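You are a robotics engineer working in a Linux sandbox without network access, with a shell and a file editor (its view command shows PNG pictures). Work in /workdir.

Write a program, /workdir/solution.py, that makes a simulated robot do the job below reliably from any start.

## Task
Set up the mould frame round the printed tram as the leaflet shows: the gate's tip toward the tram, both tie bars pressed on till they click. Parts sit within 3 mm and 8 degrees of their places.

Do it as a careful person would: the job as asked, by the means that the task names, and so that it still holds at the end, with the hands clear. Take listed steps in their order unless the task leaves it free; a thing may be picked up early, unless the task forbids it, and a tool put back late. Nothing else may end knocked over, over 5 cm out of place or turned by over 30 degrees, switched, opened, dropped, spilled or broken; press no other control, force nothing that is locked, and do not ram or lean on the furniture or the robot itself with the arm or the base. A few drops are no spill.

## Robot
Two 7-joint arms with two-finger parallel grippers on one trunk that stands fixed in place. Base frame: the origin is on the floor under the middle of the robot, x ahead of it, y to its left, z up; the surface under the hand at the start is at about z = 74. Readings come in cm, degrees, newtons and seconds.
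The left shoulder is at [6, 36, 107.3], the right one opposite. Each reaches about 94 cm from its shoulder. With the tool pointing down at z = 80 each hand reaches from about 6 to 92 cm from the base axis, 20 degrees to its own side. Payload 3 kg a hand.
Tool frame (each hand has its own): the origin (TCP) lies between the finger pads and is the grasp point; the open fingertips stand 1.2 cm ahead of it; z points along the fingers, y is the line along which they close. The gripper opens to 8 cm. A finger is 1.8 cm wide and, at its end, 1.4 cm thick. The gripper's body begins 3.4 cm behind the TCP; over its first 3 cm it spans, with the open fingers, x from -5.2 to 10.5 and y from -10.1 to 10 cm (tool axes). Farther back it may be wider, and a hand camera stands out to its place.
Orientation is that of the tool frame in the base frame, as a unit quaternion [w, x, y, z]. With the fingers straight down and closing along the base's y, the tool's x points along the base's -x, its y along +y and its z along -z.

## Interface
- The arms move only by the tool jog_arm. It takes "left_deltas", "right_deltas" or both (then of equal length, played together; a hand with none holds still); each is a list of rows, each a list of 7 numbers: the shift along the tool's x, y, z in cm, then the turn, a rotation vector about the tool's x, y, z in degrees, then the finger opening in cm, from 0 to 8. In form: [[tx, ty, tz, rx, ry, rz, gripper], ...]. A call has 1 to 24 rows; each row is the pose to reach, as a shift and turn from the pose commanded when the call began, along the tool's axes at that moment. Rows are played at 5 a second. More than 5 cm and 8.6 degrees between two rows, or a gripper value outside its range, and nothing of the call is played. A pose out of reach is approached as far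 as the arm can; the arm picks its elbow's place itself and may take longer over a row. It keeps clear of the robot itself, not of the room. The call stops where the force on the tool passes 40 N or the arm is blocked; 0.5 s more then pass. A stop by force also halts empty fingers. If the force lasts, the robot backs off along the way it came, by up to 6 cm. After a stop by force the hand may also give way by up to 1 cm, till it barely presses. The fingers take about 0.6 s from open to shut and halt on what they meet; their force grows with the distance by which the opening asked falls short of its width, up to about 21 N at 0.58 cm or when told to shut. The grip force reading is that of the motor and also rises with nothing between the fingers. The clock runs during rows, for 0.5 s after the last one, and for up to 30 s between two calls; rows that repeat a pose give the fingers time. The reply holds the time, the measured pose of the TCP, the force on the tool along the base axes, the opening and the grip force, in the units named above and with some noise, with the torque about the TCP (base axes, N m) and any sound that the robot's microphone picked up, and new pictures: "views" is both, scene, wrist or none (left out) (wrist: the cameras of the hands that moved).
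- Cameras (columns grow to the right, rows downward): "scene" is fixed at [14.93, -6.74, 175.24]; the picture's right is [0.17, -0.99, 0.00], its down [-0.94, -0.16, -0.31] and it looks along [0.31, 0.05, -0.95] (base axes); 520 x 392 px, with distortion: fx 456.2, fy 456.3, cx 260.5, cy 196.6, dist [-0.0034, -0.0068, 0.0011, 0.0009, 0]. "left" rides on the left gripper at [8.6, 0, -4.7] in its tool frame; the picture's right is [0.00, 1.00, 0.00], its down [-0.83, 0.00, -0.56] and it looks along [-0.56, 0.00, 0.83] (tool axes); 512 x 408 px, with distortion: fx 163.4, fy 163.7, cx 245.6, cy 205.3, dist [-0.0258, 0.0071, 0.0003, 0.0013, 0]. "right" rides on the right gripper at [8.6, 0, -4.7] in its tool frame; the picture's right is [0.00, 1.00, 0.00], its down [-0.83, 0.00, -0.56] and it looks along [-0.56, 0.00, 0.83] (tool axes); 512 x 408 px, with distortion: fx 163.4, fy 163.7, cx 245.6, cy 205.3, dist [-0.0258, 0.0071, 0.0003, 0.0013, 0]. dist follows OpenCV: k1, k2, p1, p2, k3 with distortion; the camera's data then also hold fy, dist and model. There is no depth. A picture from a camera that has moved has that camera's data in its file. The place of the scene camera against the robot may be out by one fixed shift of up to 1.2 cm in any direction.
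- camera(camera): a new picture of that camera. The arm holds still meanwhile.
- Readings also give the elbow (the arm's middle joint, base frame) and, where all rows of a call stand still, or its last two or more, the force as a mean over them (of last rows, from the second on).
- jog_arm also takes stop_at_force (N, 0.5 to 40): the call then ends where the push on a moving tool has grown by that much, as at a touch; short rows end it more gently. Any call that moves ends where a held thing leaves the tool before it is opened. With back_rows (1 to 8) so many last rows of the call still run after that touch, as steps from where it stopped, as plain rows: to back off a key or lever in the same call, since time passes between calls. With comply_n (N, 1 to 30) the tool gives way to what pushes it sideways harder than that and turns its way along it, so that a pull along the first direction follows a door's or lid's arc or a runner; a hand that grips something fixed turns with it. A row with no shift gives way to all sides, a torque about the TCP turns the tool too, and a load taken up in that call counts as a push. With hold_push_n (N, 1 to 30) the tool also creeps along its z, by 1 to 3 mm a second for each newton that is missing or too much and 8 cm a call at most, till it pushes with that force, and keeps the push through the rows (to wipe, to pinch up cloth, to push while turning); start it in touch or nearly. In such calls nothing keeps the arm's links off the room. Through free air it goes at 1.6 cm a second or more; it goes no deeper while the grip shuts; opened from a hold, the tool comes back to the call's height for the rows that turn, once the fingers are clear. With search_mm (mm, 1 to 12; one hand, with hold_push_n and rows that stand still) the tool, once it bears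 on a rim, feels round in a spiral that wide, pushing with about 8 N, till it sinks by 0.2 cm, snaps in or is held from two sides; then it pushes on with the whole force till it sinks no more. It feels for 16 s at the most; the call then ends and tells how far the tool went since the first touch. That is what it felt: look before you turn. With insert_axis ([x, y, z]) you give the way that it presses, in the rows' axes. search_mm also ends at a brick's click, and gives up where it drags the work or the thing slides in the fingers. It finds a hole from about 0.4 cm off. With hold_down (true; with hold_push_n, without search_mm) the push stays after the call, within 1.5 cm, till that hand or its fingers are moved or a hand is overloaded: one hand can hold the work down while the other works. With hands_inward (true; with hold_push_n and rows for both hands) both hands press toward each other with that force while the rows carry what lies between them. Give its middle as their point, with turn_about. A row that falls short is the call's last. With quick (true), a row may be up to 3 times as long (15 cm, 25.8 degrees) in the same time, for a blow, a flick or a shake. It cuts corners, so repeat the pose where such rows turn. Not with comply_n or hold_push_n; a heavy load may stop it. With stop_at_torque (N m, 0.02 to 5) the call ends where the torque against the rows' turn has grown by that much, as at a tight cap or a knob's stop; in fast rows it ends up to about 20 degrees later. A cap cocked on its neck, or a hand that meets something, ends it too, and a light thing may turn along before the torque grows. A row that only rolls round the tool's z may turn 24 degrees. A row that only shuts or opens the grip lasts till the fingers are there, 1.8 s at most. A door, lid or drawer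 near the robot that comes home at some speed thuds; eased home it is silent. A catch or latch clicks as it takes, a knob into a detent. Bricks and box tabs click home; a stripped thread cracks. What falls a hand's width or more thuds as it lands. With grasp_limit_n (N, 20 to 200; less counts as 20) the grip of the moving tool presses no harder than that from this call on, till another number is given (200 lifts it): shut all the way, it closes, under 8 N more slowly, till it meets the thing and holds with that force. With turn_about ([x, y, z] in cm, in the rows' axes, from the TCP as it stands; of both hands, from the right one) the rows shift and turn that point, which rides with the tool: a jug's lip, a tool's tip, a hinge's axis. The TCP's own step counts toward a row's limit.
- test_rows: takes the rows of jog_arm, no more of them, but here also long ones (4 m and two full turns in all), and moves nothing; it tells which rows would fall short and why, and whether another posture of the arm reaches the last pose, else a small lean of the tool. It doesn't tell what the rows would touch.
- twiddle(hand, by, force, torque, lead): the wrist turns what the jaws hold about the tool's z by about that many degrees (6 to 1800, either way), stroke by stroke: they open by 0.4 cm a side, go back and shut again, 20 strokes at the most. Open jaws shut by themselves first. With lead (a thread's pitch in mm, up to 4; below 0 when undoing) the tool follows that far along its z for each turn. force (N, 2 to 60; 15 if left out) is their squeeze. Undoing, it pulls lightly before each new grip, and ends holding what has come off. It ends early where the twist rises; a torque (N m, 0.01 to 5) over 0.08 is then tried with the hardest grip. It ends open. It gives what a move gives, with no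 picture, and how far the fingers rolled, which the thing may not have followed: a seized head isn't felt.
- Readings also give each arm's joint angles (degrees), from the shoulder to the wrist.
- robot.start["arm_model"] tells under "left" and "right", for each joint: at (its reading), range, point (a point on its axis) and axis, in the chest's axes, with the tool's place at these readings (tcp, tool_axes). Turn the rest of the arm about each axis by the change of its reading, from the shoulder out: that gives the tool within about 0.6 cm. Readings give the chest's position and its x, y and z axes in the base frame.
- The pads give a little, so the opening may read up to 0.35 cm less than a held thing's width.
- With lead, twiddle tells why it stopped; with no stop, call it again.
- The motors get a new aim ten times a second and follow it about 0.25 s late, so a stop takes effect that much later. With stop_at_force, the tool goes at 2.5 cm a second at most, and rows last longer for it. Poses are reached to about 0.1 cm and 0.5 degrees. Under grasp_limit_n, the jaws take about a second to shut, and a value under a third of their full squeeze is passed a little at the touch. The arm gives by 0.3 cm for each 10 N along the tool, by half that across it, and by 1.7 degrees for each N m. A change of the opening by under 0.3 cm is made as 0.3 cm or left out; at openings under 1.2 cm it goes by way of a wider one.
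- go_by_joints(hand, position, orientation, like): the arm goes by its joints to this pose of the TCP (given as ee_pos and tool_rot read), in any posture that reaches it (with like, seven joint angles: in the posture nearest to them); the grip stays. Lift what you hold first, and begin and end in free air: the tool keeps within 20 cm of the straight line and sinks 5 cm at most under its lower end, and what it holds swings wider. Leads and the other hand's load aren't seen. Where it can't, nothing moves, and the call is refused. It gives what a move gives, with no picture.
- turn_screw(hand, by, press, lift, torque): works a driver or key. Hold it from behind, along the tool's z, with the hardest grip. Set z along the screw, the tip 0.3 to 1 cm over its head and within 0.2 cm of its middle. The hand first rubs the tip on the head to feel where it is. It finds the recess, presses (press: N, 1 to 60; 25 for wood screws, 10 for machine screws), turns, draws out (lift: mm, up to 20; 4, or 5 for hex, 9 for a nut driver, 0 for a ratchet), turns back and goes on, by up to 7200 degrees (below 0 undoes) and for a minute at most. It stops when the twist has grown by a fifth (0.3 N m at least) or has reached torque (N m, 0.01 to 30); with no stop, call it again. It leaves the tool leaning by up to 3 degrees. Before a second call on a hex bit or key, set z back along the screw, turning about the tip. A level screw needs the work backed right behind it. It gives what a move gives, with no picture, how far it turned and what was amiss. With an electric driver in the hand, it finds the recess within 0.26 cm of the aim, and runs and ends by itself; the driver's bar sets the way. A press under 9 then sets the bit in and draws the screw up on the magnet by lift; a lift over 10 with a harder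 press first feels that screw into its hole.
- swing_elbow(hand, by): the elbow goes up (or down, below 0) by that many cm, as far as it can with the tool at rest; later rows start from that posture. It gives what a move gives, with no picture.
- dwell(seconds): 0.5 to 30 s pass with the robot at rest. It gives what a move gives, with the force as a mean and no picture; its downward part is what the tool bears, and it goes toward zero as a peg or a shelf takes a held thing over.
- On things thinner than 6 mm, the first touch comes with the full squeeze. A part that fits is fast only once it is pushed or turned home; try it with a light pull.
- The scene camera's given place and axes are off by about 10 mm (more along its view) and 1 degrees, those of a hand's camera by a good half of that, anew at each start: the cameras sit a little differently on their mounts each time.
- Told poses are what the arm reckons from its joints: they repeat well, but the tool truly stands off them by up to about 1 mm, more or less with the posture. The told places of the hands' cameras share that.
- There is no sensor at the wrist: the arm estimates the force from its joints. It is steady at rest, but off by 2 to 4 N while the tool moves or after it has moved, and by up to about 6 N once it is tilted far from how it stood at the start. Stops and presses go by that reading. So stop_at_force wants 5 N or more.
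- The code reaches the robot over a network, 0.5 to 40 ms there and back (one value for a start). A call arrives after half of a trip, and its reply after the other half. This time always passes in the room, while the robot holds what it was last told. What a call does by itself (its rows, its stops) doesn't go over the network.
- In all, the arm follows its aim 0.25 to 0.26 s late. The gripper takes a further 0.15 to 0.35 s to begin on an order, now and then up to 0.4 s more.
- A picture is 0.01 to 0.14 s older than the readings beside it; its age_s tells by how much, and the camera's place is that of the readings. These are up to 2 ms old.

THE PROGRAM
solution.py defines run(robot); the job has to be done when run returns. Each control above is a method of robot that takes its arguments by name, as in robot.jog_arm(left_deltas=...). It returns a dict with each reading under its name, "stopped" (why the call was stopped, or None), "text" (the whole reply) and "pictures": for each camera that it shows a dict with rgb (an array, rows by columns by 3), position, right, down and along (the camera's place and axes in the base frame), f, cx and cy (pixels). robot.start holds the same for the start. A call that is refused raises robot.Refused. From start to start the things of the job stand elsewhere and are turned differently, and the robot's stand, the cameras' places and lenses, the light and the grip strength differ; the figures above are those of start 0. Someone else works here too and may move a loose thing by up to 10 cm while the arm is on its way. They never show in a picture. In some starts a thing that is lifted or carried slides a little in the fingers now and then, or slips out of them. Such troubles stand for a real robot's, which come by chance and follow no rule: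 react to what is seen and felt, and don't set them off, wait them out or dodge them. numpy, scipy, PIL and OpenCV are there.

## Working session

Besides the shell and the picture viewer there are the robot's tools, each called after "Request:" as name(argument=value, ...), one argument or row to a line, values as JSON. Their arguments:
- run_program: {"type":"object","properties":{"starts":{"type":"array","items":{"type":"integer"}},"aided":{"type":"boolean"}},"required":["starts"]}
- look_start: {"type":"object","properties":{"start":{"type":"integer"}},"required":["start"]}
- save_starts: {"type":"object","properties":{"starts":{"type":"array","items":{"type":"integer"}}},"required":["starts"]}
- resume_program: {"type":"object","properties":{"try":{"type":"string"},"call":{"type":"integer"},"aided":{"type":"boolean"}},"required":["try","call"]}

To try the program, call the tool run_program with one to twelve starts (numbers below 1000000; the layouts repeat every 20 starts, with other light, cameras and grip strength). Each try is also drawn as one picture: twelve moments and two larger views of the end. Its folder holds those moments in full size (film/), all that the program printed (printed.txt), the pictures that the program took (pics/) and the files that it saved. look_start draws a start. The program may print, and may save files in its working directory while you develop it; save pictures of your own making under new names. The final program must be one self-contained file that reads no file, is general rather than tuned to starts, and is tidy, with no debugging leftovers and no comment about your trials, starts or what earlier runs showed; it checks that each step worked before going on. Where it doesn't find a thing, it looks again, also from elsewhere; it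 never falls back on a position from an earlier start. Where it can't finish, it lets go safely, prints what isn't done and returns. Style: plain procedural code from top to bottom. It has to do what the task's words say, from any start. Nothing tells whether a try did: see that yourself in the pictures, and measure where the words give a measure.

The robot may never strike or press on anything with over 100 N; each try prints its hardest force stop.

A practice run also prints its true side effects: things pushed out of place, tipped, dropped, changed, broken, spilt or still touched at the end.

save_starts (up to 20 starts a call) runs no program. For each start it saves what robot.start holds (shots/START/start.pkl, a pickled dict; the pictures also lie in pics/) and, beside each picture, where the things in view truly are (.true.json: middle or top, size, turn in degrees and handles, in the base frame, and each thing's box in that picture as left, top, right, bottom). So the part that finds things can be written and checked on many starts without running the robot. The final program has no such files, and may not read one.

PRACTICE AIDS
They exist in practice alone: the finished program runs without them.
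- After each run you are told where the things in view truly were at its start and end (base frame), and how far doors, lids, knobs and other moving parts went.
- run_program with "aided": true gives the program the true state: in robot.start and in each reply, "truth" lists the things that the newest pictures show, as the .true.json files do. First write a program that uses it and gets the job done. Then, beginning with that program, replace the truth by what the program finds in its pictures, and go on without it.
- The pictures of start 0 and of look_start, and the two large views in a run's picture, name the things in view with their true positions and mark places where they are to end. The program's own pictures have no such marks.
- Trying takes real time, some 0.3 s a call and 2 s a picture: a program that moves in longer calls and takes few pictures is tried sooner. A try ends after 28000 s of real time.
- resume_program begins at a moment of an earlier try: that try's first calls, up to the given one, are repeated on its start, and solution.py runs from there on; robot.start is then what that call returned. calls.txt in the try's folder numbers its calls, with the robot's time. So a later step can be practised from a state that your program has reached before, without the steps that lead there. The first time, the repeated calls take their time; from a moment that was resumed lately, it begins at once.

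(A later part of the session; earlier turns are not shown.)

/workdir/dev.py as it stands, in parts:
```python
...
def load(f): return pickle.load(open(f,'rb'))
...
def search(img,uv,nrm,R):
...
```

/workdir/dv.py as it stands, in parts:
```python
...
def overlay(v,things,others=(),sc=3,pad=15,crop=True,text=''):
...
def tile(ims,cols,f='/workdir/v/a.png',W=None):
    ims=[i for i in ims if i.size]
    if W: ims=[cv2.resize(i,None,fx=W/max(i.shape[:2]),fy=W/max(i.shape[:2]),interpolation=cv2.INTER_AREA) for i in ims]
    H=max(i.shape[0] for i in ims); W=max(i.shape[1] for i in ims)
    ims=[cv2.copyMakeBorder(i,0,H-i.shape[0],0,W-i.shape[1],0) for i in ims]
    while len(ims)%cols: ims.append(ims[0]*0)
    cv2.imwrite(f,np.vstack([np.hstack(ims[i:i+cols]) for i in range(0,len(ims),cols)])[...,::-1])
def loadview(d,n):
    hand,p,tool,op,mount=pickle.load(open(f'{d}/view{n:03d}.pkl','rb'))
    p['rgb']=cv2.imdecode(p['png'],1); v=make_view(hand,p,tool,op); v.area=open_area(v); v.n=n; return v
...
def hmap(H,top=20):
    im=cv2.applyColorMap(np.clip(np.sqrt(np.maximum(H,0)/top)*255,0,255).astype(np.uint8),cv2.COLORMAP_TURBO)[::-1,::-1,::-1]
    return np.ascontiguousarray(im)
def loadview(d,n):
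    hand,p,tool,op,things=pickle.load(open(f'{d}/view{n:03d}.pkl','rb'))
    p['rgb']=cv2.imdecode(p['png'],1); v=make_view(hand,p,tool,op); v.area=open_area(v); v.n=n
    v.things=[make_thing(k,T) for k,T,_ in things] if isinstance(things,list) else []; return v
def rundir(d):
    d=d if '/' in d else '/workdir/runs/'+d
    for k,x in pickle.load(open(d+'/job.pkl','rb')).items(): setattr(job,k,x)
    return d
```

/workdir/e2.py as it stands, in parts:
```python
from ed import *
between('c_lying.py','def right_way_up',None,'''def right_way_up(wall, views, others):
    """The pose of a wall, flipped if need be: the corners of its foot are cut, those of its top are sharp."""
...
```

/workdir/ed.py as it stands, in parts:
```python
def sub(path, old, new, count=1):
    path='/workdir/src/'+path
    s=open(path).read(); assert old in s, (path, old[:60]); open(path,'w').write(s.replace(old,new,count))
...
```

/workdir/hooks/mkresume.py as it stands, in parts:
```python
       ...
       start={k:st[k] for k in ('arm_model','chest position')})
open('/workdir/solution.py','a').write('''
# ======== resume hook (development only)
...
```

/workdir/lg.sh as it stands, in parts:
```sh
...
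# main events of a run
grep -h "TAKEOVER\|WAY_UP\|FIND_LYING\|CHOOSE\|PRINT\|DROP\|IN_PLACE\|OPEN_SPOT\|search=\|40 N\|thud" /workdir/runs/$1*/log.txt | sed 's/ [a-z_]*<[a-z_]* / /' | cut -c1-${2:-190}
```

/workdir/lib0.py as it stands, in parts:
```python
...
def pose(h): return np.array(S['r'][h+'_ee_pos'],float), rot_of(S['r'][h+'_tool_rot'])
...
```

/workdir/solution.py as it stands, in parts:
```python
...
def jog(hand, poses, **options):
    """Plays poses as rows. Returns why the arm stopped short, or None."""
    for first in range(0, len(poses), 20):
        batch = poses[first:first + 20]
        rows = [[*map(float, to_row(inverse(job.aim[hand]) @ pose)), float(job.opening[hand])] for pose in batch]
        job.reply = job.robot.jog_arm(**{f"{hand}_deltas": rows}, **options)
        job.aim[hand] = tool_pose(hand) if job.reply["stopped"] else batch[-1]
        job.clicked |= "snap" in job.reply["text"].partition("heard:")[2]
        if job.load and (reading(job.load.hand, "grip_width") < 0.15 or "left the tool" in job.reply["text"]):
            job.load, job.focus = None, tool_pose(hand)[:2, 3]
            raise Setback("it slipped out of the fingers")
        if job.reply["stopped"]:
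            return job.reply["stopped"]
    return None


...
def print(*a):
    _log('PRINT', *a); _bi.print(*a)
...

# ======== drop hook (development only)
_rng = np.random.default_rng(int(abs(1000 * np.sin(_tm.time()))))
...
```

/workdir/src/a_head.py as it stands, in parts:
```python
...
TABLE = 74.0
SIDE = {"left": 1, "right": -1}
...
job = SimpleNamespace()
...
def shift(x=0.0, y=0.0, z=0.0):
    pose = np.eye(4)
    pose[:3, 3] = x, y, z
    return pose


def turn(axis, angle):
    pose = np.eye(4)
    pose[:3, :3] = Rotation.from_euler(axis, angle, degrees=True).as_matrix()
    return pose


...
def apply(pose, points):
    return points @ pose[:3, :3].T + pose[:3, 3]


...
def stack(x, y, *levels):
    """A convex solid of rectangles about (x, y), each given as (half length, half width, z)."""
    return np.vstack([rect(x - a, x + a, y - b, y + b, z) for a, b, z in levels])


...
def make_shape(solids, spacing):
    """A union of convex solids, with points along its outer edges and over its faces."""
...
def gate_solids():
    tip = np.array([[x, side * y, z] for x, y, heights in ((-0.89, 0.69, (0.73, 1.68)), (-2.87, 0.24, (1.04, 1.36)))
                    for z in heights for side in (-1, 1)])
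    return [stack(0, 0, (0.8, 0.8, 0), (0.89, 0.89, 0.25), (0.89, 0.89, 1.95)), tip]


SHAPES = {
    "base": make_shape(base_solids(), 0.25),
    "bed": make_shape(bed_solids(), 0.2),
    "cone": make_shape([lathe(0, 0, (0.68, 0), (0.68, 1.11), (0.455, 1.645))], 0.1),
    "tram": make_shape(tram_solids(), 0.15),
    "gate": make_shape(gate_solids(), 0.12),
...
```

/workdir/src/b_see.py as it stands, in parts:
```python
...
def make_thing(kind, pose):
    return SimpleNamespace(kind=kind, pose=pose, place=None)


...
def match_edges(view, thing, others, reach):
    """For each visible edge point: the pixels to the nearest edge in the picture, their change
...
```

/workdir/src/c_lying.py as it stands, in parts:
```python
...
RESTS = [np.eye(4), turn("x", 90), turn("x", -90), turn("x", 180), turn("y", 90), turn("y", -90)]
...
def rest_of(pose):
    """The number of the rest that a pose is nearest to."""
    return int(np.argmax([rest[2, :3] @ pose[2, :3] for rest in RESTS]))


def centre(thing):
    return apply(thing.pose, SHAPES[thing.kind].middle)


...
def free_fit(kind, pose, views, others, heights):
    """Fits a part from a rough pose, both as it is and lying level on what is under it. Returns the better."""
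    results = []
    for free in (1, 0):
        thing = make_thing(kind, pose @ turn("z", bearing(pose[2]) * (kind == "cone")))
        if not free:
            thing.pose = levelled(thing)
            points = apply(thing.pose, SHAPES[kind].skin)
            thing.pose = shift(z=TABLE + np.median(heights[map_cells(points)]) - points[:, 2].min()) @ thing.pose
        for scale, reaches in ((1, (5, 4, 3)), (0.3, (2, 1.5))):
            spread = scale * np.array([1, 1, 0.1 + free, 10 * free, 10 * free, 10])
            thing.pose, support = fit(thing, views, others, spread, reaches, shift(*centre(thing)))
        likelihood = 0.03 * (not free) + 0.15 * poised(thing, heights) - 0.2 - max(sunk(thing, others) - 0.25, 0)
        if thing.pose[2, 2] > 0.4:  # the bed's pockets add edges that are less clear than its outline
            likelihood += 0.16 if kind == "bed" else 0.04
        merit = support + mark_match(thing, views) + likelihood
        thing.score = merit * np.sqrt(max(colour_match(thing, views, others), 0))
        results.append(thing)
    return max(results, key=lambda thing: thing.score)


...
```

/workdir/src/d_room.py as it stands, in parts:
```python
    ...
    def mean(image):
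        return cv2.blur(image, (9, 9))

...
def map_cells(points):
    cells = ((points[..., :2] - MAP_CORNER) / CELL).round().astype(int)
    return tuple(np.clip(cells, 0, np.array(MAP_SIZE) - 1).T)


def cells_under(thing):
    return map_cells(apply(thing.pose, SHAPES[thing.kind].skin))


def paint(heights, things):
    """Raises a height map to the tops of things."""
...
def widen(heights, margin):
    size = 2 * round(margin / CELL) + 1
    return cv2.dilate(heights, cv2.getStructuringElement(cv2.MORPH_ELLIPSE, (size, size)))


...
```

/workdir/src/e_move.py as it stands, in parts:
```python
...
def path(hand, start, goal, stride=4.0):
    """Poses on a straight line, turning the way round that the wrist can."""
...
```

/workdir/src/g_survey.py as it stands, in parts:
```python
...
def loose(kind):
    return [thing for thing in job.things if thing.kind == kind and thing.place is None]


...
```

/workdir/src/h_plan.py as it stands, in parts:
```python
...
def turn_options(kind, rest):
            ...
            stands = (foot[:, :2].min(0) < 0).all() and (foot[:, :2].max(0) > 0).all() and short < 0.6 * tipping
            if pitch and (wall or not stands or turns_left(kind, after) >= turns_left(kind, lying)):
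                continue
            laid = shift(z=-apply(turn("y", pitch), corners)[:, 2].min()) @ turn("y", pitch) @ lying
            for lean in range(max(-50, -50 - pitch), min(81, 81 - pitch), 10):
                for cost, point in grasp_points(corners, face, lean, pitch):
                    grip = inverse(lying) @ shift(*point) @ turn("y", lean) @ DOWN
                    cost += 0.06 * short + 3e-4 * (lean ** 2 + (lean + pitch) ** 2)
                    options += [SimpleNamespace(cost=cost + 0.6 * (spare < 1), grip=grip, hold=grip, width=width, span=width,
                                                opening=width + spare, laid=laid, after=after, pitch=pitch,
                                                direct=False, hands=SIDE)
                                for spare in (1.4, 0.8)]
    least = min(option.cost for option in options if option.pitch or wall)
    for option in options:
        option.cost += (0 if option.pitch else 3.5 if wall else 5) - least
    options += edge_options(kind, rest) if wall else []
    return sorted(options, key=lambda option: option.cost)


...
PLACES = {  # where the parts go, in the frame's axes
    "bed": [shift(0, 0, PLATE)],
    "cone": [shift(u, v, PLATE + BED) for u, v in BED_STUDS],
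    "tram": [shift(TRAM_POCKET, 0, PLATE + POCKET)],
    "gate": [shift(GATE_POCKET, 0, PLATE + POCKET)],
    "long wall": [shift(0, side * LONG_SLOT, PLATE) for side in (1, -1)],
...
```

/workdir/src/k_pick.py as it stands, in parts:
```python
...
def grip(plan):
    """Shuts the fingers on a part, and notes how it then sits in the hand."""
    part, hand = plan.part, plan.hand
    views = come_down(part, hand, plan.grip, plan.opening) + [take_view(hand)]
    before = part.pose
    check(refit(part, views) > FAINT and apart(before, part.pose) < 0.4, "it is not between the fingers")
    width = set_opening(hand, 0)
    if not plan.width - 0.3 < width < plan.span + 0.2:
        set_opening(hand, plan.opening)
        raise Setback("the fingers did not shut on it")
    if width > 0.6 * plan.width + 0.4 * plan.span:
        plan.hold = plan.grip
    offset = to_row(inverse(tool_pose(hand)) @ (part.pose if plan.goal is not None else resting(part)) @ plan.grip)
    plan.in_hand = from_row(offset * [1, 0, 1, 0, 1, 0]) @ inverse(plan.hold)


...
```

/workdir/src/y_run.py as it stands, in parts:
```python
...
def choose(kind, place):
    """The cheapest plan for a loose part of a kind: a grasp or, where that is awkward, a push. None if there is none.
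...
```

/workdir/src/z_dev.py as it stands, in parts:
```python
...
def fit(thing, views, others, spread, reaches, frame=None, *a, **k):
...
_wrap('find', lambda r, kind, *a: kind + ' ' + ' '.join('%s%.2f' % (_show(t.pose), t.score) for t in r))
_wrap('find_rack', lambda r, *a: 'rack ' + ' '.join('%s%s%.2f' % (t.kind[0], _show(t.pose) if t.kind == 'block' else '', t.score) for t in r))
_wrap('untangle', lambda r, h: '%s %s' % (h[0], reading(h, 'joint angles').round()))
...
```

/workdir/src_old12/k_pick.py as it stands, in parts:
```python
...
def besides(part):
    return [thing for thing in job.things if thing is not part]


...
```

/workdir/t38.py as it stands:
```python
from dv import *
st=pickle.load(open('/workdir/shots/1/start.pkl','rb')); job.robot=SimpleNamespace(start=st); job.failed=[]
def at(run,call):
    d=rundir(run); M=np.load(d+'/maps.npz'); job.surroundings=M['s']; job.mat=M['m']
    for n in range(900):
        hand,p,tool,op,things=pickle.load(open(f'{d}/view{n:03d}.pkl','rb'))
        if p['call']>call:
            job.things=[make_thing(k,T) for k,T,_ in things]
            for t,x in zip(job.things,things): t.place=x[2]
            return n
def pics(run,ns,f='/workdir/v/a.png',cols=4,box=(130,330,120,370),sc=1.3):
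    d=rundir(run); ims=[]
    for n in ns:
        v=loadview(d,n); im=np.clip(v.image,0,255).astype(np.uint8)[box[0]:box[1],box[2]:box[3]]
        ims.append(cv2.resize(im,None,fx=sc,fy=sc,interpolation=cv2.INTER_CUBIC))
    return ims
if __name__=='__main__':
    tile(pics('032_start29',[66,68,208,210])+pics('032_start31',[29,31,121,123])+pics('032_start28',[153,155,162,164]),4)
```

View /workdir/v/a.png

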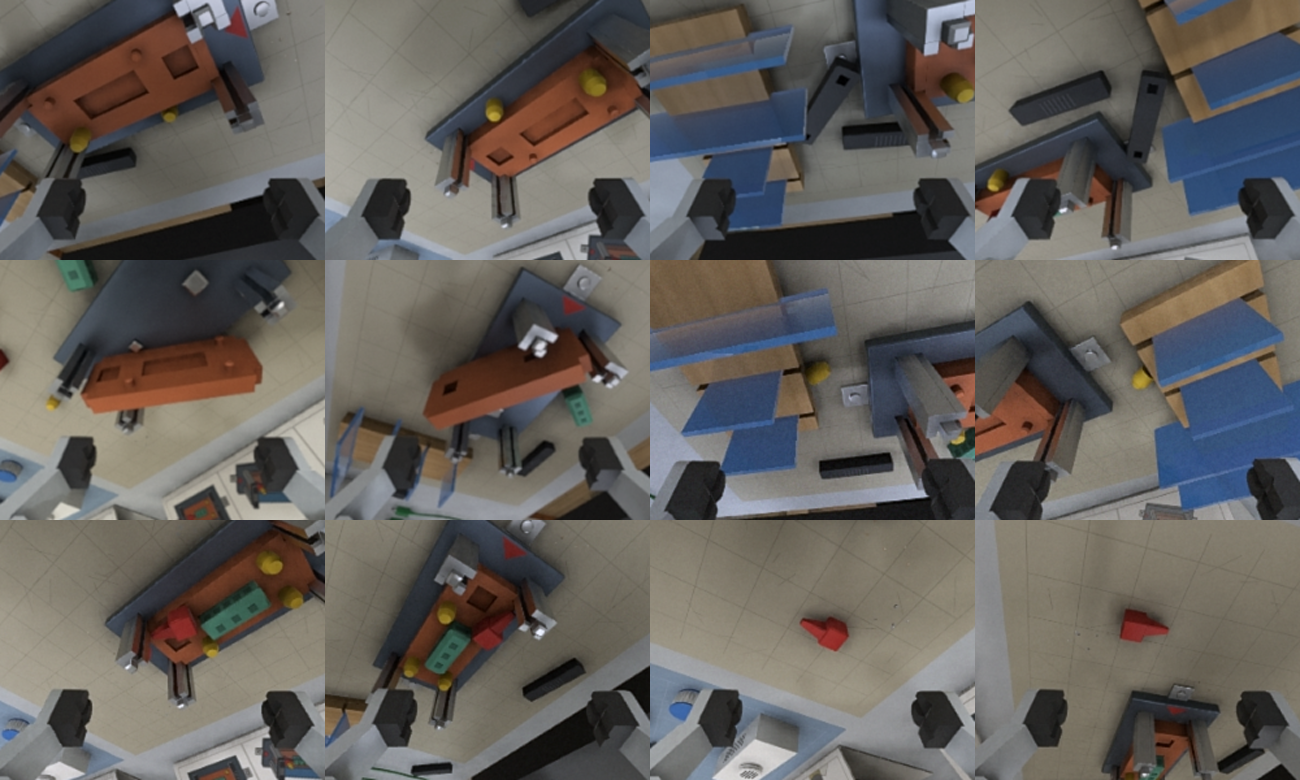

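```bash
cd /workdir && python - <<'E'
import glob,re
n=0
for d in sorted(glob.glob('runs/0*')):
    try: L=open(d+'/log.txt').read().split('\n')
    except: continue
    if any(' DROP ' in l for l in L) or 'drop hook' in open(d+'/solution.py').read(): continue
    if not any('CHOOSE' in l for l in L): continue
    n+=1
    for i,l in enumerate(L):
        if 'slipped out' in l:
            ch=[x for x in L[:i] if 'CHOOSE' in x][-1]
            j=[x for x in L[:i] if ' jog ' in x][-1]
            nxt=[x for x in L[i:] if 'CHOOSE' in x or 'FIND_LYING' in x][:1]
            print(d[5:],l.split(' ')[0],re.search(r'CHOOSE (.*?\))',ch).group(1),'| at',re.search(r'\(.*?\)',j).group(0),j.split(' ')[1],'| next',nxt and re.sub(r'.*(CHOOSE|FIND_LYING)','',nxt[0])[:60])
print(n)
E
grep -n "set_opening<grip" runs/032_start28/log.txt | tail -7 | cut -c1-150
```

```text
013_start23 #67 bed (66.60 -17.79 73.92|33.2 t0.3) | at (65.25 -18.57 78.49|33.2 t0.2) move<pick | next  bed (66.45 -17.76 74.01|33.0 t0.3) right cost 2.1 grip (-1.
013_start30 #69 bed (66.58 -13.45 74.00|78.5 t0.2) | at (60.47 -21.22 87.99|-49.9 t0.3) move<travel | next  bed (62.47 -20.71 74.04|121.6 t0.1) right cost 1.7 grip (-3
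014_start52 #65 bed (59.82 -2.40 74.11|-65.7 t0.1) | at (59.13 -1.09 75.55|129.0 t0.3) set_opening<pick | next  bed (59.38 8.18 74.02|-58.9 t0.2) left cost 1.1 grip (-1.50
014_start52 #292 short wall (38.23 24.04 74.80|102.8 t0.0) | at (38.12 24.01 79.38|102.3 t9.9) set_opening<pick | next []
015_start50 #88 bed (61.12 -22.84 74.08|137.9 t0.3) | at (61.10 -22.83 75.52|137.7 t0.2) set_opening<pick | next  bed (60.29 -20.51 74.03|154.2 t0.3) right cost 0.3 grip (0.
017_start68 #66 bed (57.97 -17.63 74.00|89.4 t0.3) | at (58.00 -17.65 75.47|89.4 t0.3) set_opening<pick | next  bed (57.92 -17.80 74.06|87.5 t0.2) right cost 1.9 grip (-1.
019_start60 #298 short wall (35.41 13.97 74.80|117.8 t0.0) | at (35.48 13.82 79.39|-62.0 t0.1) set_opening<pick | next  short wall (39.45 16.14 74.80|117.9 t0.0) right cost 1.4 gr
019_start65 #163 tram (35.22 -28.09 73.96|43.2 t0.2) | at (35.28 -27.90 75.87|42.1 t0.1) set_opening<pick | next  tram (39.05 -29.28 74.08|16.9 t0.1) right cost 0.2 grip (0.
019_start65 #180 tram (39.05 -29.28 74.08|16.9 t0.1) | at (39.03 -29.22 76.03|-164.1 t0.2) set_opening<pick | next  tram (38.46 -27.04 73.96|16.9 t0.1) right cost 0.2 grip (0.
019_start71 #377 tie bar (65.46 32.26 73.89|169.2 t0.1) | at (62.34 32.45 75.84|-177.3 t0.3) set_opening<pick | next  tie bar (54.95 26.16 74.01|19.5 t0.1) left cost 0.3 grip (0
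022_start65 #30 tram (39.00 -29.34 76.18|-164.8 t7.7) | at (41.19 -28.60 76.33|-157.2 t39.4) set_opening<pick | next  L1 v12+4 tram (38.73 -28.93 75.06) rest3 tilt 175 s0.65 TRU
031_start72 #380 tie bar (63.09 30.73 74.04|3.8 t0.2) | at (61.04 30.61 77.53|-146.3 t19.8) creep<pick | next  L1 v96+4 tie bar (62.92 31.95 74.66) rest0 tilt 0 s0.66 TRU
46
672:#508 set_opening<grip jog r  (29.55 -7.25 75.82|-87.2 t0.1) miss [ 0.02 -0.01 -0.05] F [0.4 0.1 0.9] w1.73  
706:#536 set_opening<grip jog r  (45.87 -3.10 78.96|-103.5 t19.8) miss [0.03 0.01 0.02] F [-0.2  0.7 -1. ] w1.84  
741:#566 set_opening<grip jog r  (54.97 -19.04 75.80|4.2 t0.1) miss [-0.    0.02  0.02] F [0.3 0.9 1.2] w1.82  
778:#588 set_opening<grip jog r  (33.80 0.74 75.34|-101.0 t0.4) miss [ 0.06 -0.03 -0.01] F [0.9 0.2 0. ] w1.71  
809:#614 set_opening<grip jog r  (36.35 -1.89 75.38|-94.5 t0.2) miss [ 0.03 -0.05 -0.03] F [-0.2  2.6  0.7] w1.73  
846:#641 set_opening<grip jog l  (34.50 33.45 75.52|47.2 t9.9) miss [ 0.03 -0.03 -0.04] F [1.3 1.9 0.9] w1.73  
890:#670 set_opening<grip jog l  (39.49 24.45 75.57|107.6 t10.0) miss [-0.04 -0.03  0.  ] F [0.8 2.9 0.6] w1.73  
```

```bash
cd /workdir && cat t32.py; cat > t39.py <<'E'
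from dv import *
cases=[]
for d in sorted(glob.glob('/workdir/runs/0[2-9]*')):
    if not os.path.exists(d+'/lying.pkl'): continue
    L=pickle.load(open(d+'/lying.pkl','rb')); _,TR=pickle.load(open(d+'/fits.pkl','rb'))
    for i,(kind,g,r,ns,others) in enumerate(L):
        if kind!='gate': continue
        T=[t for t in TR.get(ns[0],[]) if t['name']=='pouring gate']
        if not T or np.linalg.norm(centre(make_thing(kind,r))-T[0]['centre'])>2: continue
        rundir(d); job.surroundings=np.load(d+'/maps.npz')['s']
        V=[loadview(d,n) for n in ns]; O=[make_thing(*o) for o in others]; H=widen(paint(job.surroundings,O),0.3); s=SHAPES[kind]
        R=[free_fit(kind,r@shift(*s.middle)@step@shift(*-s.middle),V,O,H) for step in RESTS[:4]]
        print(d[14:],i,'true tilt',T[0]['tilt'],' '.join('r%d %.2f(%.2f)'%(rest_of(x.pose),x.score,fit(x,V,O,(0,)*6,(1.5,))[1]) for x in R))
        if d.endswith('032_start28') and i==12: tile([overlay(v,[x],O,sc=6,pad=6) for x in R for v in V],4)
E
python t39.py
```

```text
"""offline find_lying on saved cases: t32.py run:idx,idx ... (no args: all of 024)"""
from dv import *
NAME={v:k for k,v in KN.items()}
def cases(specs):
    for spec in specs:
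        r,_,idx=spec.partition(':')
        for d in sorted(glob.glob('/workdir/runs/'+r+'*')):
            L=pickle.load(open(d+'/lying.pkl','rb')); TR=pickle.load(open(d+'/fits.pkl','rb'))[1]
            for i in (map(int,idx.split(',')) if idx else range(len(L))):
                rundir(d); m=np.load(d+'/maps.npz'); job.surroundings,job.mat=m['s'],m['m']
                kind,g,old,ns,others=L[i]
                others=[make_thing(k,T) for k,T in others]
                true=[t for n in ns for t in TR.get(n,[]) if t['name']==NAME[kind]]
                true=[t for t in true if all(np.linalg.norm(centre(o)-t['centre'])>0.8 for o in others if o.kind==kind)]
                yield d,i,make_thing(kind,g),[loadview(d,n) for n in ns],others,true,old
def tilt(T): return np.degrees(np.arccos(np.clip(T[2,2],-1,1)))
if __name__=='__main__':
    for d,i,g,V,others,true,old in cases(sys.argv[1:] or ['024']):
        t0=time.time(); r=find_lying(g,V,others)
        T=min(true,key=lambda t:np.linalg.norm(centre(r)-t['centre']),default=None)
        e=np.linalg.norm(centre(r)-T['centre']) if T else 9
        dt=abs(tilt(r.pose)-T['tilt']) if T else 99
        good=e<0.45 and dt<10
        if not good or r.score<0.6 or os.environ.get('ALL'):
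            print(d[-11:],i,g.kind,'OK ' if good else 'BAD','s%.2f err %.2f tilt %.0f'%(r.score,e,tilt(r.pose)),T and (T['centre'],T['tilt']),'guess',centre(g),'%.0fs'%(time.time()-t0),flush=True)
024_start20 7 true tilt 0 r0 0.93(0.91) r1 0.65(0.66) r2 0.60(0.65) r3 0.57(0.59)
024_start20 8 true tilt 0 r0 0.93(0.91) r1 0.63(0.68) r2 0.71(0.73) r3 0.57(0.60)
024_start20 9 true tilt 0 r0 0.94(0.93) r1 0.65(0.67) r2 0.63(0.65) r3 0.57(0.59)
024_start21 33 true tilt 31 r0 0.73(0.75) r1 0.51(0.56) r2 0.54(0.55) r3 0.49(0.54)
024_start22 18 true tilt 0 r0 0.86(0.84) r1 0.60(0.65) r2 0.49(0.51) r3 0.60(0.66)
031_start74 0 true tilt 0 r0 0.90(0.88) r1 0.65(0.70) r2 0.66(0.68) r3 0.56(0.57)
032_start28 11 true tilt 90 r0 0.62(0.62) r1 0.57(0.59) r2 0.51(0.55) r3 0.56(0.58)
032_start28 12 true tilt 90 r0 0.82(0.80) r1 0.75(0.78) r2 0.61(0.63) r3 0.62(0.67)
032_start29 5 true tilt 0 r0 0.91(0.89) r1 0.67(0.68) r2 0.59(0.60) r3 0.54(0.56)
032_start31 8 true tilt 0 r0 0.91(0.89) r1 0.65(0.66) r2 0.56(0.58) r3 0.57(0.59)
032_start33 7 true tilt 90 r1 0.81(0.82) r3 0.64(0.69) r0 0.77(0.75) r2 0.62(0.64)
032_start33 8 true tilt 0 r0 0.84(0.82) r1 0.61(0.66) r2 0.64(0.66) r3 0.50(0.52)
```

View /workdir/v/a.png

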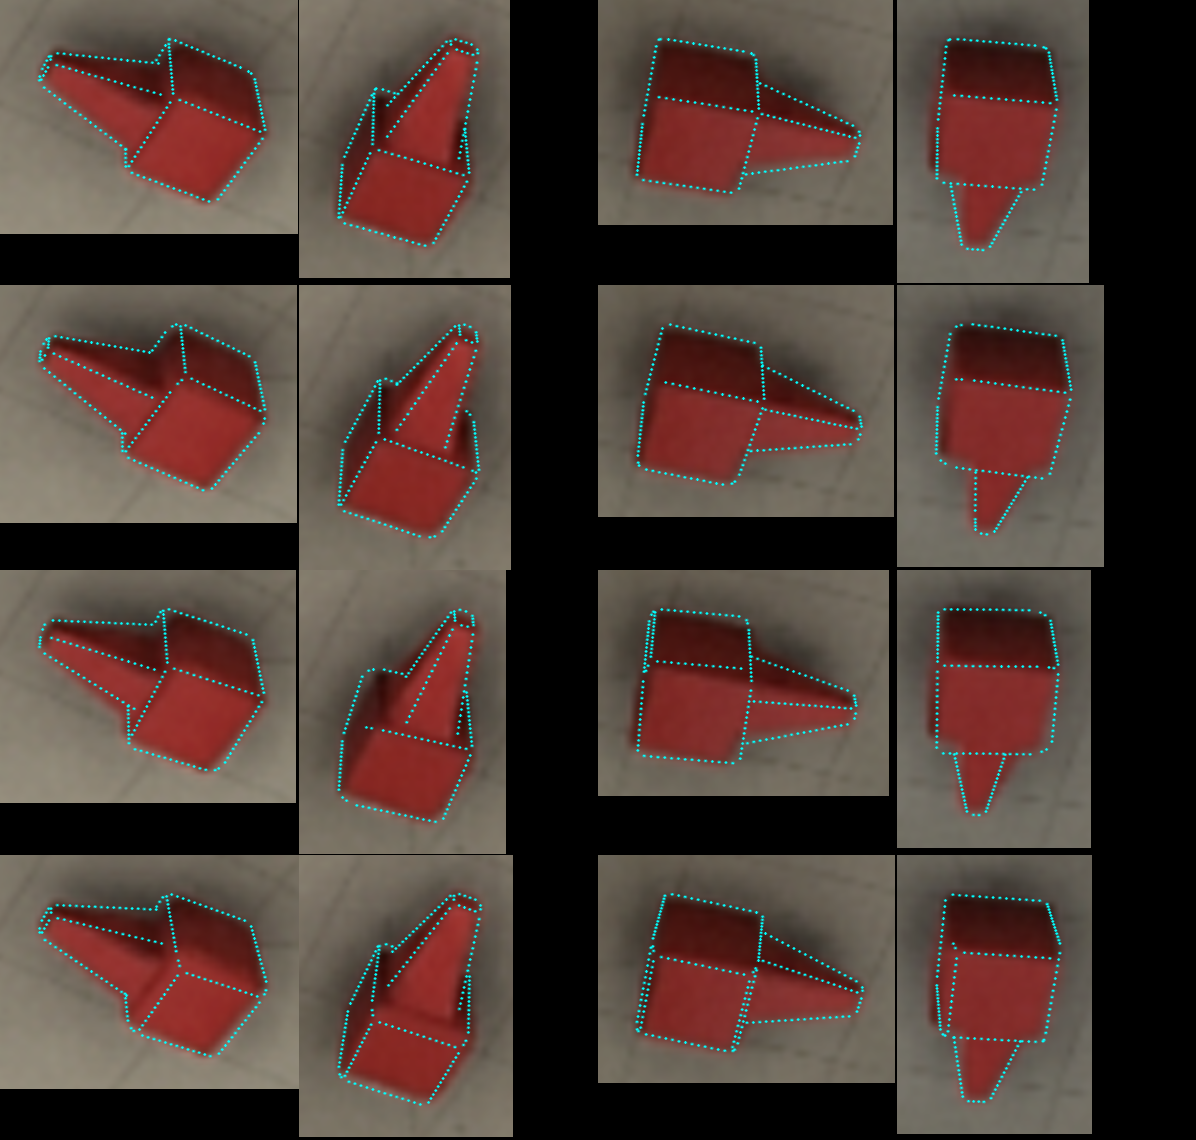

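```bash
cd /workdir && cat > t40.py <<'E'
from dv import *
import dv
C=[]
for run,i,rest in (('024_start20',7,0),('031_start74',0,0),('032_start29',5,0),('032_start31',8,0),('032_start28',12,1),('032_start33',7,1)):
    d=rundir(run); kind,g,r,ns,others=pickle.load(open(d+'/lying.pkl','rb'))[i]
    s=SHAPES['gate']; 
    if rest_of(r)!=rest: r=r@shift(*s.middle)@RESTS[rest]@shift(*-s.middle)
    C.append([dict(job.mount),[loadview(d,n) for n in ns],r,rest])
def solids(p):
    a,H,cb,ch,rw,r0,r1,tx,tw,t0,t1=p
    tip=np.array([[x,side*y,z] for x,y,hs in ((-a,rw,(r0,r1)),(tx,tw,(t0,t1))) for z in hs for side in (-1,1)])
    return [stack(0,0,(a-cb,a-cb,0),(a,a,ch),(a,a,H)),tip]
def merit(p,keep=False):
    SHAPES['gate']=make_shape(solids(p),0.12); out=[]
    for c in C:
        job.mount=c[0]; t=make_thing('gate',c[2])
        t.pose,_=fit(t,c[1],[],(.3,.3,.1,.5,.5,3),(3,2,1.5),shift(*centre(t)))
        if keep: c[2]=t.pose
        m=[match_edges(v,t,[],2) for v in c[1]]; o=np.concatenate([x[1] for x in m]); w=np.concatenate([x[3] for x in m])
        out.append(np.average(np.exp(-(o/0.8)**2),weights=w+0.02))
    return np.array(out)
p=np.array([.89,1.95,.09,.25,.69,.73,1.68,-2.87,.24,1.04,1.36]); print(merit(p,True))
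p=np.array([.89,1.95,.09,.25,.69,.4,1.68,-2.87,.24,.9,1.36]); best=merit(p,True).mean()
for step in (.1,.1,.05,.05,.025,.025):
    for k in range(len(p)):
        for sg in (1,-1):
            while True:
                q=p.copy(); q[k]+=sg*step
                if q[2]<=0.005 or q[3]<0.02: break
                m=merit(q).mean()
                if m>best+0.0005: p,best=q,m
                else: break
    print(p.round(3).tolist(),merit(p,True),flush=True)
ims=[]
for c in C[2:]:
    job.mount=c[0]; ims+=[overlay(v,[make_thing('gate',c[2])],sc=6,pad=6) for v in c[1]]
tile(ims,4)
E
python t40.py; grep -h -A12 '"pouring gate"' shots/1/pics/*right.true.json | tr -d '\n ' | cut -c1-300
```

```text
[0.88 0.84 0.85 0.82 0.72 0.75]
[0.89, 1.85, 0.09, 0.55, 0.59, 0.6, 1.68, -2.87, 0.24, 0.9, 1.36] [0.86 0.81 0.84 0.85 0.83 0.83]
[0.89, 1.85, 0.09, 0.55, 0.59, 0.6, 1.68, -2.87, 0.24, 0.9, 1.36] [0.85 0.81 0.84 0.85 0.83 0.83]
[0.89, 1.9, 0.09, 0.6, 0.64, 0.65, 1.68, -2.82, 0.24, 0.95, 1.36] [0.89 0.84 0.87 0.87 0.81 0.83]
[0.89, 1.9, 0.09, 0.6, 0.64, 0.6, 1.68, -2.82, 0.24, 0.95, 1.36] [0.89 0.84 0.86 0.86 0.82 0.84]
[0.89, 1.9, 0.09, 0.625, 0.64, 0.6, 1.68, -2.82, 0.24, 0.95, 1.36] [0.89 0.84 0.86 0.86 0.82 0.84]
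[0.89, 1.9, 0.09, 0.625, 0.64, 0.6, 1.68, -2.82, 0.24, 0.95, 1.36] [0.89 0.84 0.86 0.86 0.82 0.84]
{"time_s":0.0,"things":[{"name":"partingbed","centre":[39.7,8.8,75.1],"size":[13.9,5.7,2.3],"yaw":15.0,"tilt":0,"foot_top_z":[74.0,76.3]},{"name":"printedtram","centre":[58.5,-16.5,75.1],"size":[5.2,2.0,2.2],"yaw":-91.0,"tilt":0,"foot_top_z":[74.0,76.1],"box":[143,79,181,96]},{"name":"pouringgate","
```

View /workdir/v/a.png

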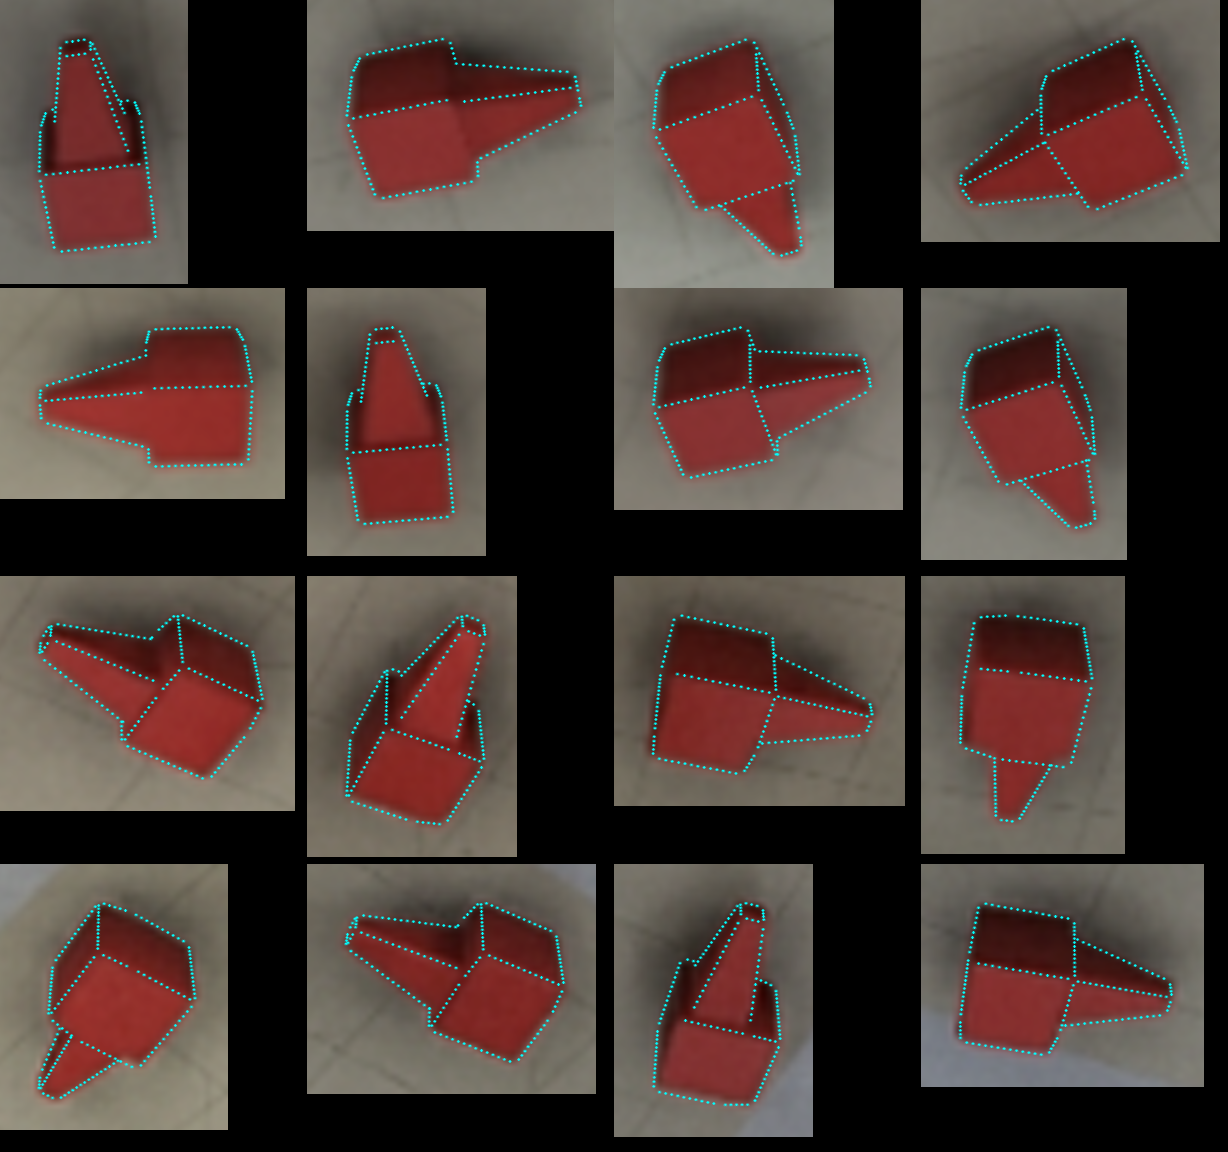

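```bash
cd /workdir && cat ed.py; python - <<'E'
import re
f='src/a_head.py'; s=open(f).read()
s=s.replace("((-0.89, 0.69, (0.73, 1.68)), (-2.87, 0.24, (1.04, 1.36)))","((-0.89, 0.64, (0.57, 1.7)), (-2.84, 0.24, (0.93, 1.37)))")
s=s.replace("stack(0, 0, (0.8, 0.8, 0), (0.89, 0.89, 0.25), (0.89, 0.89, 1.95))","stack(0, 0, (0.8, 0.8, 0), (0.89, 0.89, 0.4), (0.89, 0.89, 1.9))")
open(f,'w').write(s)
E
python t39.py; grep -n "0\.99" src/*.py
```

```text
def sub(path, old, new, count=1):
    path='/workdir/src/'+path
    s=open(path).read(); assert old in s, (path, old[:60]); open(path,'w').write(s.replace(old,new,count))
def between(path, a, b, new):
    path='/workdir/src/'+path
    s=open(path).read(); i=s.index(a); j=s.index(b,i) if b else len(s); open(path,'w').write(s[:i]+new+s[j:])
024_start20 7 true tilt 0 r0 0.94(0.92) r1 0.76(0.78) r2 0.71(0.73) r3 0.72(0.77)
024_start20 8 true tilt 0 r0 0.94(0.92) r1 0.74(0.76) r2 0.80(0.83) r3 0.62(0.64)
024_start20 9 true tilt 0 r0 0.96(0.94) r1 0.76(0.78) r2 0.73(0.75) r3 0.62(0.65)
024_start21 33 true tilt 31 r0 0.75(0.77) r1 0.55(0.61) r2 0.66(0.67) r3 0.52(0.59)
024_start22 18 true tilt 0 r0 0.86(0.84) r1 0.70(0.71) r2 0.65(0.70) r3 0.61(0.63)
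031_start74 0 true tilt 0 r0 0.92(0.90) r1 0.73(0.78) r2 0.76(0.77) r3 0.58(0.61)
032_start28 11 true tilt 90 r0 0.67(0.65) r1 0.65(0.67) r2 0.52(0.54) r3 0.54(0.56)
032_start28 12 true tilt 90 r0 0.82(0.80) r1 0.87(0.90) r2 0.67(0.70) r3 0.69(0.74)
032_start29 5 true tilt 0 r0 0.91(0.88) r1 0.76(0.78) r2 0.68(0.73) r3 0.57(0.60)
032_start31 8 true tilt 0 r0 0.92(0.90) r1 0.71(0.73) r2 0.66(0.68) r3 0.58(0.60)
032_start33 7 true tilt 90 r1 0.87(0.89) r3 0.67(0.72) r0 0.80(0.78) r2 0.70(0.72)
032_start33 8 true tilt 0 r0 0.86(0.84) r1 0.73(0.75) r2 0.70(0.72) r3 0.56(0.58)
src/a_head.py:138:                if other > face and normals[0] @ normals[1] < 0.999 and length > 0.08:
src/h_plan.py:31:            spot = shift(-0.99 * (kind == "gate" and crosswise)) @ turn("z", yaw) @ shift(offset, 0, height)
src/k_pick.py:104:    if "wall" in load.part.kind and load.part.pose[2, 2] > 0.999 and heights_of(load.part).min() < 1:
```

```bash
cd /workdir && python - <<'E'
import glob,re,collections,numpy as np
W=collections.defaultdict(list)
for d in sorted(glob.glob('runs/0*')):
    try: L=open(d+'/log.txt').read().split('\n')
    except: continue
    k=None
    for l in L:
        if 'CHOOSE' in l:
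            m=re.search(r'CHOOSE ([a-z ]+?) \(',l); k=m and not re.search('RELAY|TURN|PUSH|EDGE',l) and m.group(1)
        if k and re.search('set_opening<(grip|pick)',l):
            W[k].append(float(re.search(r' w([\d.]+)',l).group(1))); k=None
for k,w in W.items(): w=np.sort(w); print(k,len(w),w[:4],w[-8:])
E
```

```text
bed 60 [0.   5.65 5.66 5.67] [5.7  5.7  5.7  5.7  5.7  5.7  5.71 5.71]
cone 166 [0.   1.22 1.23 1.24] [1.3  1.3  1.3  1.3  1.3  1.3  1.3  1.31]
tram 55 [0.   1.89 1.9  1.9 ] [1.94 1.95 1.95 1.96 2.08 5.1  5.13 5.15]
gate 55 [0.   1.69 1.69 1.69] [1.75 1.75 1.75 1.75 1.76 1.76 1.76 1.82]
long wall 127 [0.3 0.3 0.3 0.3] [0.35 0.35 0.36 0.36 0.37 0.37 0.37 0.46]
short wall 94 [0.3  0.31 0.31 0.31] [0.36 0.36 0.36 0.37 0.37 0.37 0.38 0.38]
tie bar 91 [1.69 1.69 1.69 1.7 ] [1.75 1.75 1.75 1.75 1.75 1.76 1.76 1.76]
```

```bash
cd /workdir && grep -n "set_opening<.* w2.08\|set_opening<.* w0.46" runs/*/log.txt | cut -c1-200
```

```text
runs/012_start5/log.txt:99:#102 set_opening<put_in jog r  (51.03 9.68 78.04|-90.0 t0.5) miss [-0.    0.04  0.04] F [ 1.4 -0.8  1.1] w2.08  ["right joints allow a turn about the tool's z of: [200.0, -1
runs/014_start46/log.txt:64:#98 set_opening<release jog r  (46.05 4.75 78.03|-90.2 t0.3) miss [0.06 0.   0.05] F [ 1.1 -0.5  4. ] w2.08  
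runs/015_start41/log.txt:65:#98 set_opening<release jog r  (51.03 14.66 78.14|-89.7 t0.3) miss [0.06 0.   0.03] F [-0.8  0.7 -0.8] w2.08  
runs/015_start41/log.txt:89:#120 set_opening<release jog r  (54.62 14.82 78.03|-90.2 t0.5) miss [ 0.07  0.02 -0.06] F [ 0.1 -1.4  0. ] w2.08  
runs/015_start41/log.txt:113:#143 set_opening<release jog l  (54.57 7.26 78.20|105.0 t0.0) miss [-0.02  0.01 -0.04] F [1.4 0.  0.1] w2.08  
runs/015_start51/log.txt:64:#97 set_opening<release jog r  (56.06 4.58 78.19|-90.3 t0.4) miss [ 0.02 -0.01  0.05] F [-2.4  1.2 -1.4] w2.08  
runs/015_start51/log.txt:112:#141 set_opening<release jog r  (59.56 -2.75 78.13|-105.0 t0.2) miss [-0.02 -0.   -0.  ] F [-0.8  0.5 -1.1] w2.08  
runs/017_start59/log.txt:99:#102 set_opening<release jog r  (51.02 9.96 78.21|-90.2 t0.6) miss [0. 0. 0.] F [ 0.6 -0.6  0.4] w2.08  
runs/017_start59/log.txt:125:#125 set_opening<release jog r  (54.58 9.77 78.17|-120.3 t0.1) miss [ 0.    0.   -0.01] F [-2.4 -0.7  0.2] w2.08  
runs/017_start59/log.txt:151:#152 set_opening<release jog l  (54.40 2.36 78.32|105.3 t0.2) miss [-0.15 -0.02  0.03] F [ 0.7 -0.7 -0.8] w2.08  
runs/019_start63/log.txt:94:#123 set_opening<release jog r  (59.64 4.75 78.10|-90.0 t0.4) miss [ 0.    0.   -0.01] F [-0.9  0.9 -0.4] w2.08  
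runs/019_start65/log.txt:187:#196 set_opening<pick jog r  (38.35 -27.07 75.92|-164.6 t0.2) miss [-0.01  0.04  0.04] F [-0.9  0.8  0.8] w2.08  
runs/019_start71/log.txt:94:#124 set_opening<release jog r  (59.60 4.53 78.08|-119.7 t0.1) miss [-0.07 -0.1   0.01] F [-0.8  1.2  1.3] w2.08  
runs/024_start20/log.txt:888:#660 set_opening<pick jog l  (56.03 -1.85 80.79|88.4 t15.6) miss [0.41 0.05 0.13] F [ 8.1 -0.3  0.2] w0.46  
runs/031_start74/log.txt:170:#189 set_opening<grip jog r  (45.43 2.89 76.60|-149.1 t10.0) miss [ 0.   -0.04 -0.  ] F [-1.   0.8  1.4] w2.08  
```

```bash
cd /workdir && python - <<'E'
from ed import *
sub('c_lying.py','''            likelihood += 0.16 if kind == "bed" else 0.04
''','''            likelihood += {"bed": 0.16, "gate": 0}.get(kind, 0.04)
''')
sub('k_pick.py','''    if width > 0.6 * plan.width + 0.4 * plan.span:
''','''    if width > plan.span + 0.02 and "wall" not in part.kind:  # it may be on its side, and is to be looked at again
        plan.goal = None
    if width > 0.6 * plan.width + 0.4 * plan.span:
''')
sub('h_plan.py','''                    options += [SimpleNamespace(cost=cost + 0.6 * (spare < 1), grip=grip, hold=grip, width=width, span=width,
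                                                opening=width + spare, laid=laid, after=after, pitch=pitch,
                                                direct=False, hands=SIDE)''','''                    options += [SimpleNamespace(cost=cost + 0.6 * (spare < 1), grip=grip, hold=grip, width=0.8 * width,
                                                span=width, opening=width + spare, laid=laid, after=after,
                                                pitch=pitch, direct=False, hands=SIDE)''')
sub('h_plan.py','-0.99 * (kind','-0.98 * (kind')
E
cat > mc.py <<'E'
"""offline Monte Carlo of drops: python mc.py seed0 seed1 [kinds]"""
from t38 import *
import t38,re
RUN={}
for d in sorted(glob.glob('/workdir/runs/0*')):
    if int(d.split('/')[-1][:3])>=17 and os.path.exists(d+'/maps.npz') and os.path.exists(d+'/log.txt') and 'find_rack' not in '' and 'FIND_RACK' in open(d+'/log.txt').read()[:20000]:
        m=re.search(r'#(\d+) \S+ CHOOSE',open(d+'/log.txt').read())
        if m and int(m.group(1))<60: RUN[int(d.split('start')[1])%20]=(d,int(m.group(1)))
STEPS=[(k,p) for k,ps in PLACES.items() for p in ps]
def case(seed,kinds=None):
    r=np.random.default_rng(seed); lay=sorted(RUN)[r.integers(len(RUN))]; at(*RUN[lay])
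    idx=[i for i,(k,_) in enumerate(STEPS) if not kinds or k in kinds]; i=idx[r.integers(len(idx))]
    for k,p in STEPS[:i]:
        t=loose(k)[r.integers(len(loose(k)))]; t.pose=job.things[0].pose@p; t.place=p
    kind,place=STEPS[i]; part=loose(kind)[r.integers(len(loose(kind)))]
    for t in loose(kind):
        if t is not part: t.place=np.eye(4)
    H=paint(job.surroundings,besides(part)); p0=centre(part)[:2]; g=(job.things[0].pose@place)[:2,3]
    rest={'bed':[0,0,0,3,1],'cone':[0,4,4,4,3],'tram':[0,0,1,2,3],'gate':[0,1,2,3],'tie bar':[0,0,1,2,3]}.get(kind,[1,2])
    R=RESTS[rest[r.integers(len(rest))]]
    for _ in range(500):
        T=turn('z',r.uniform(0,360))@R@shift(*-SHAPES[kind].middle); T=shift(z=TABLE-apply(T,SHAPES[kind].corners)[:,2].min())@T
        a=p0+(g-p0)*max(r.uniform(-0.8,1),0)+r.normal(0,2,2); v=r.normal(0,6 if kind=='cone' else 2.5,2); ok=None
        for s in np.linspace(0,1,60):
            P=shift(*(a+s*v))@T
            if H[cells_under(make_thing(kind,P))].max()>0: break
            ok=P
        if ok is not None: part.pose=ok; break
    return lay,kind,place,part
def kind_of(p): return 'NONE' if not p else 'push' if hasattr(p,'slide') else 'turn%d'%(p.pitch!=0) if hasattr(p,'pitch') else 'direct' if p.goal is not None else 'relay'
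if __name__=='__main__':
    seeds=eval(sys.argv[1])
    for seed in seeds:
        lay,kind,place,part=case(seed,sys.argv[2:]); t=time.time(); p=choose(kind,place)
        print(seed,lay,kind.replace(' ','_'),'rest%d'%rest_of(part.pose),kind_of(p),'%.1f'%(p.cost if p else 99),'%.0fs'%(time.time()-t),flush=True)
E
python -c "
import mc; print(sorted(mc.RUN))"
export OMP_NUM_THREADS=1 OPENBLAS_NUM_THREADS=1; (timeout 500 python mc.py "range(0,200)" > mc_a.txt 2>&1 &) ; timeout 500 python mc.py "range(200,400)" > mc_b.txt 2>&1; sleep 20; cat mc_a.txt mc_b.txt | awk '{c[$3" "$5]++} END{for(k in c) print k,c[k]}' | sort | tr '\n' ';'; grep -h "NONE\|Error" mc_?.txt
```

```text
[0, 1, 2, 3, 4, 5, 6, 7, 8, 9, 10, 11, 12, 13, 14, 15, 16, 18, 19]
bed direct 15;bed relay 1;bed turn1 13;cone NONE 8;cone direct 15;cone push 5;cone turn0 26;cone turn1 32;gate NONE 1;gate direct 4;gate relay 1;gate turn0 7;gate turn1 19;long_wall NONE 6;long_wall direct 38;long_wall push 6;long_wall relay 15;long_wall turn0 9;short_wall direct 6;short_wall push 3;short_wall relay 7;short_wall turn0 58;tie_bar direct 25;tie_bar push 3;tie_bar relay 8;tie_bar turn0 2;tie_bar turn1 38;tram NONE 1;tram direct 12;tram relay 2;tram turn1 14;6 8 long_wall rest1 NONE 99.0 1s
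7 18 long_wall rest2 NONE 99.0 1s
44 12 cone rest4 NONE 99.0 14s
88 9 cone rest4 NONE 99.0 11s
112 3 cone rest3 NONE 99.0 10s
192 15 long_wall rest1 NONE 99.0 0s
213 3 long_wall rest1 NONE 99.0 0s
221 6 gate rest1 NONE 99.0 9s
244 19 cone rest4 NONE 99.0 11s
252 16 long_wall rest2 NONE 99.0 0s
273 2 cone rest0 NONE 99.0 28s
284 4 long_wall rest2 NONE 99.0 1s
324 9 cone rest3 NONE 99.0 8s
335 2 cone rest4 NONE 99.0 8s
349 14 tram rest1 NONE 99.0 7s
392 18 cone rest0 NONE 99.0 20s
```

```bash
cd /workdir && cat > mcv.py <<'E'
from mc import *
ims=[]
for seed in eval(sys.argv[1]):
    lay,kind,place,part=case(seed,sys.argv[2:])
    H=paint(job.surroundings,besides(part)); im=hmap(H,12)[::-1,::-1].copy(); im[(H==0)&job.mat]=(90,90,70)
    im[cv2.dilate((paint(0*H,[part])>0).astype(np.uint8),None)>0]=255
    c=map_cells(centre(part)); im=cv2.copyMakeBorder(im,150,150,150,150,0)[c[0]:c[0]+300,c[1]:c[1]+300][::-1,::-1].copy()
    cv2.putText(im,'%d %s r%d (%.0f,%.0f)'%(seed,kind,rest_of(part.pose),*centre(part)[:2]),(3,14),0,0.5,(255,255,255),1); ims.append(im)
tile(ims,4)
E
python mcv.py "[6,7,192,213,252,284,44,88,112,244,273,324,335,392,221,349]"
```

```text
(no output)
```

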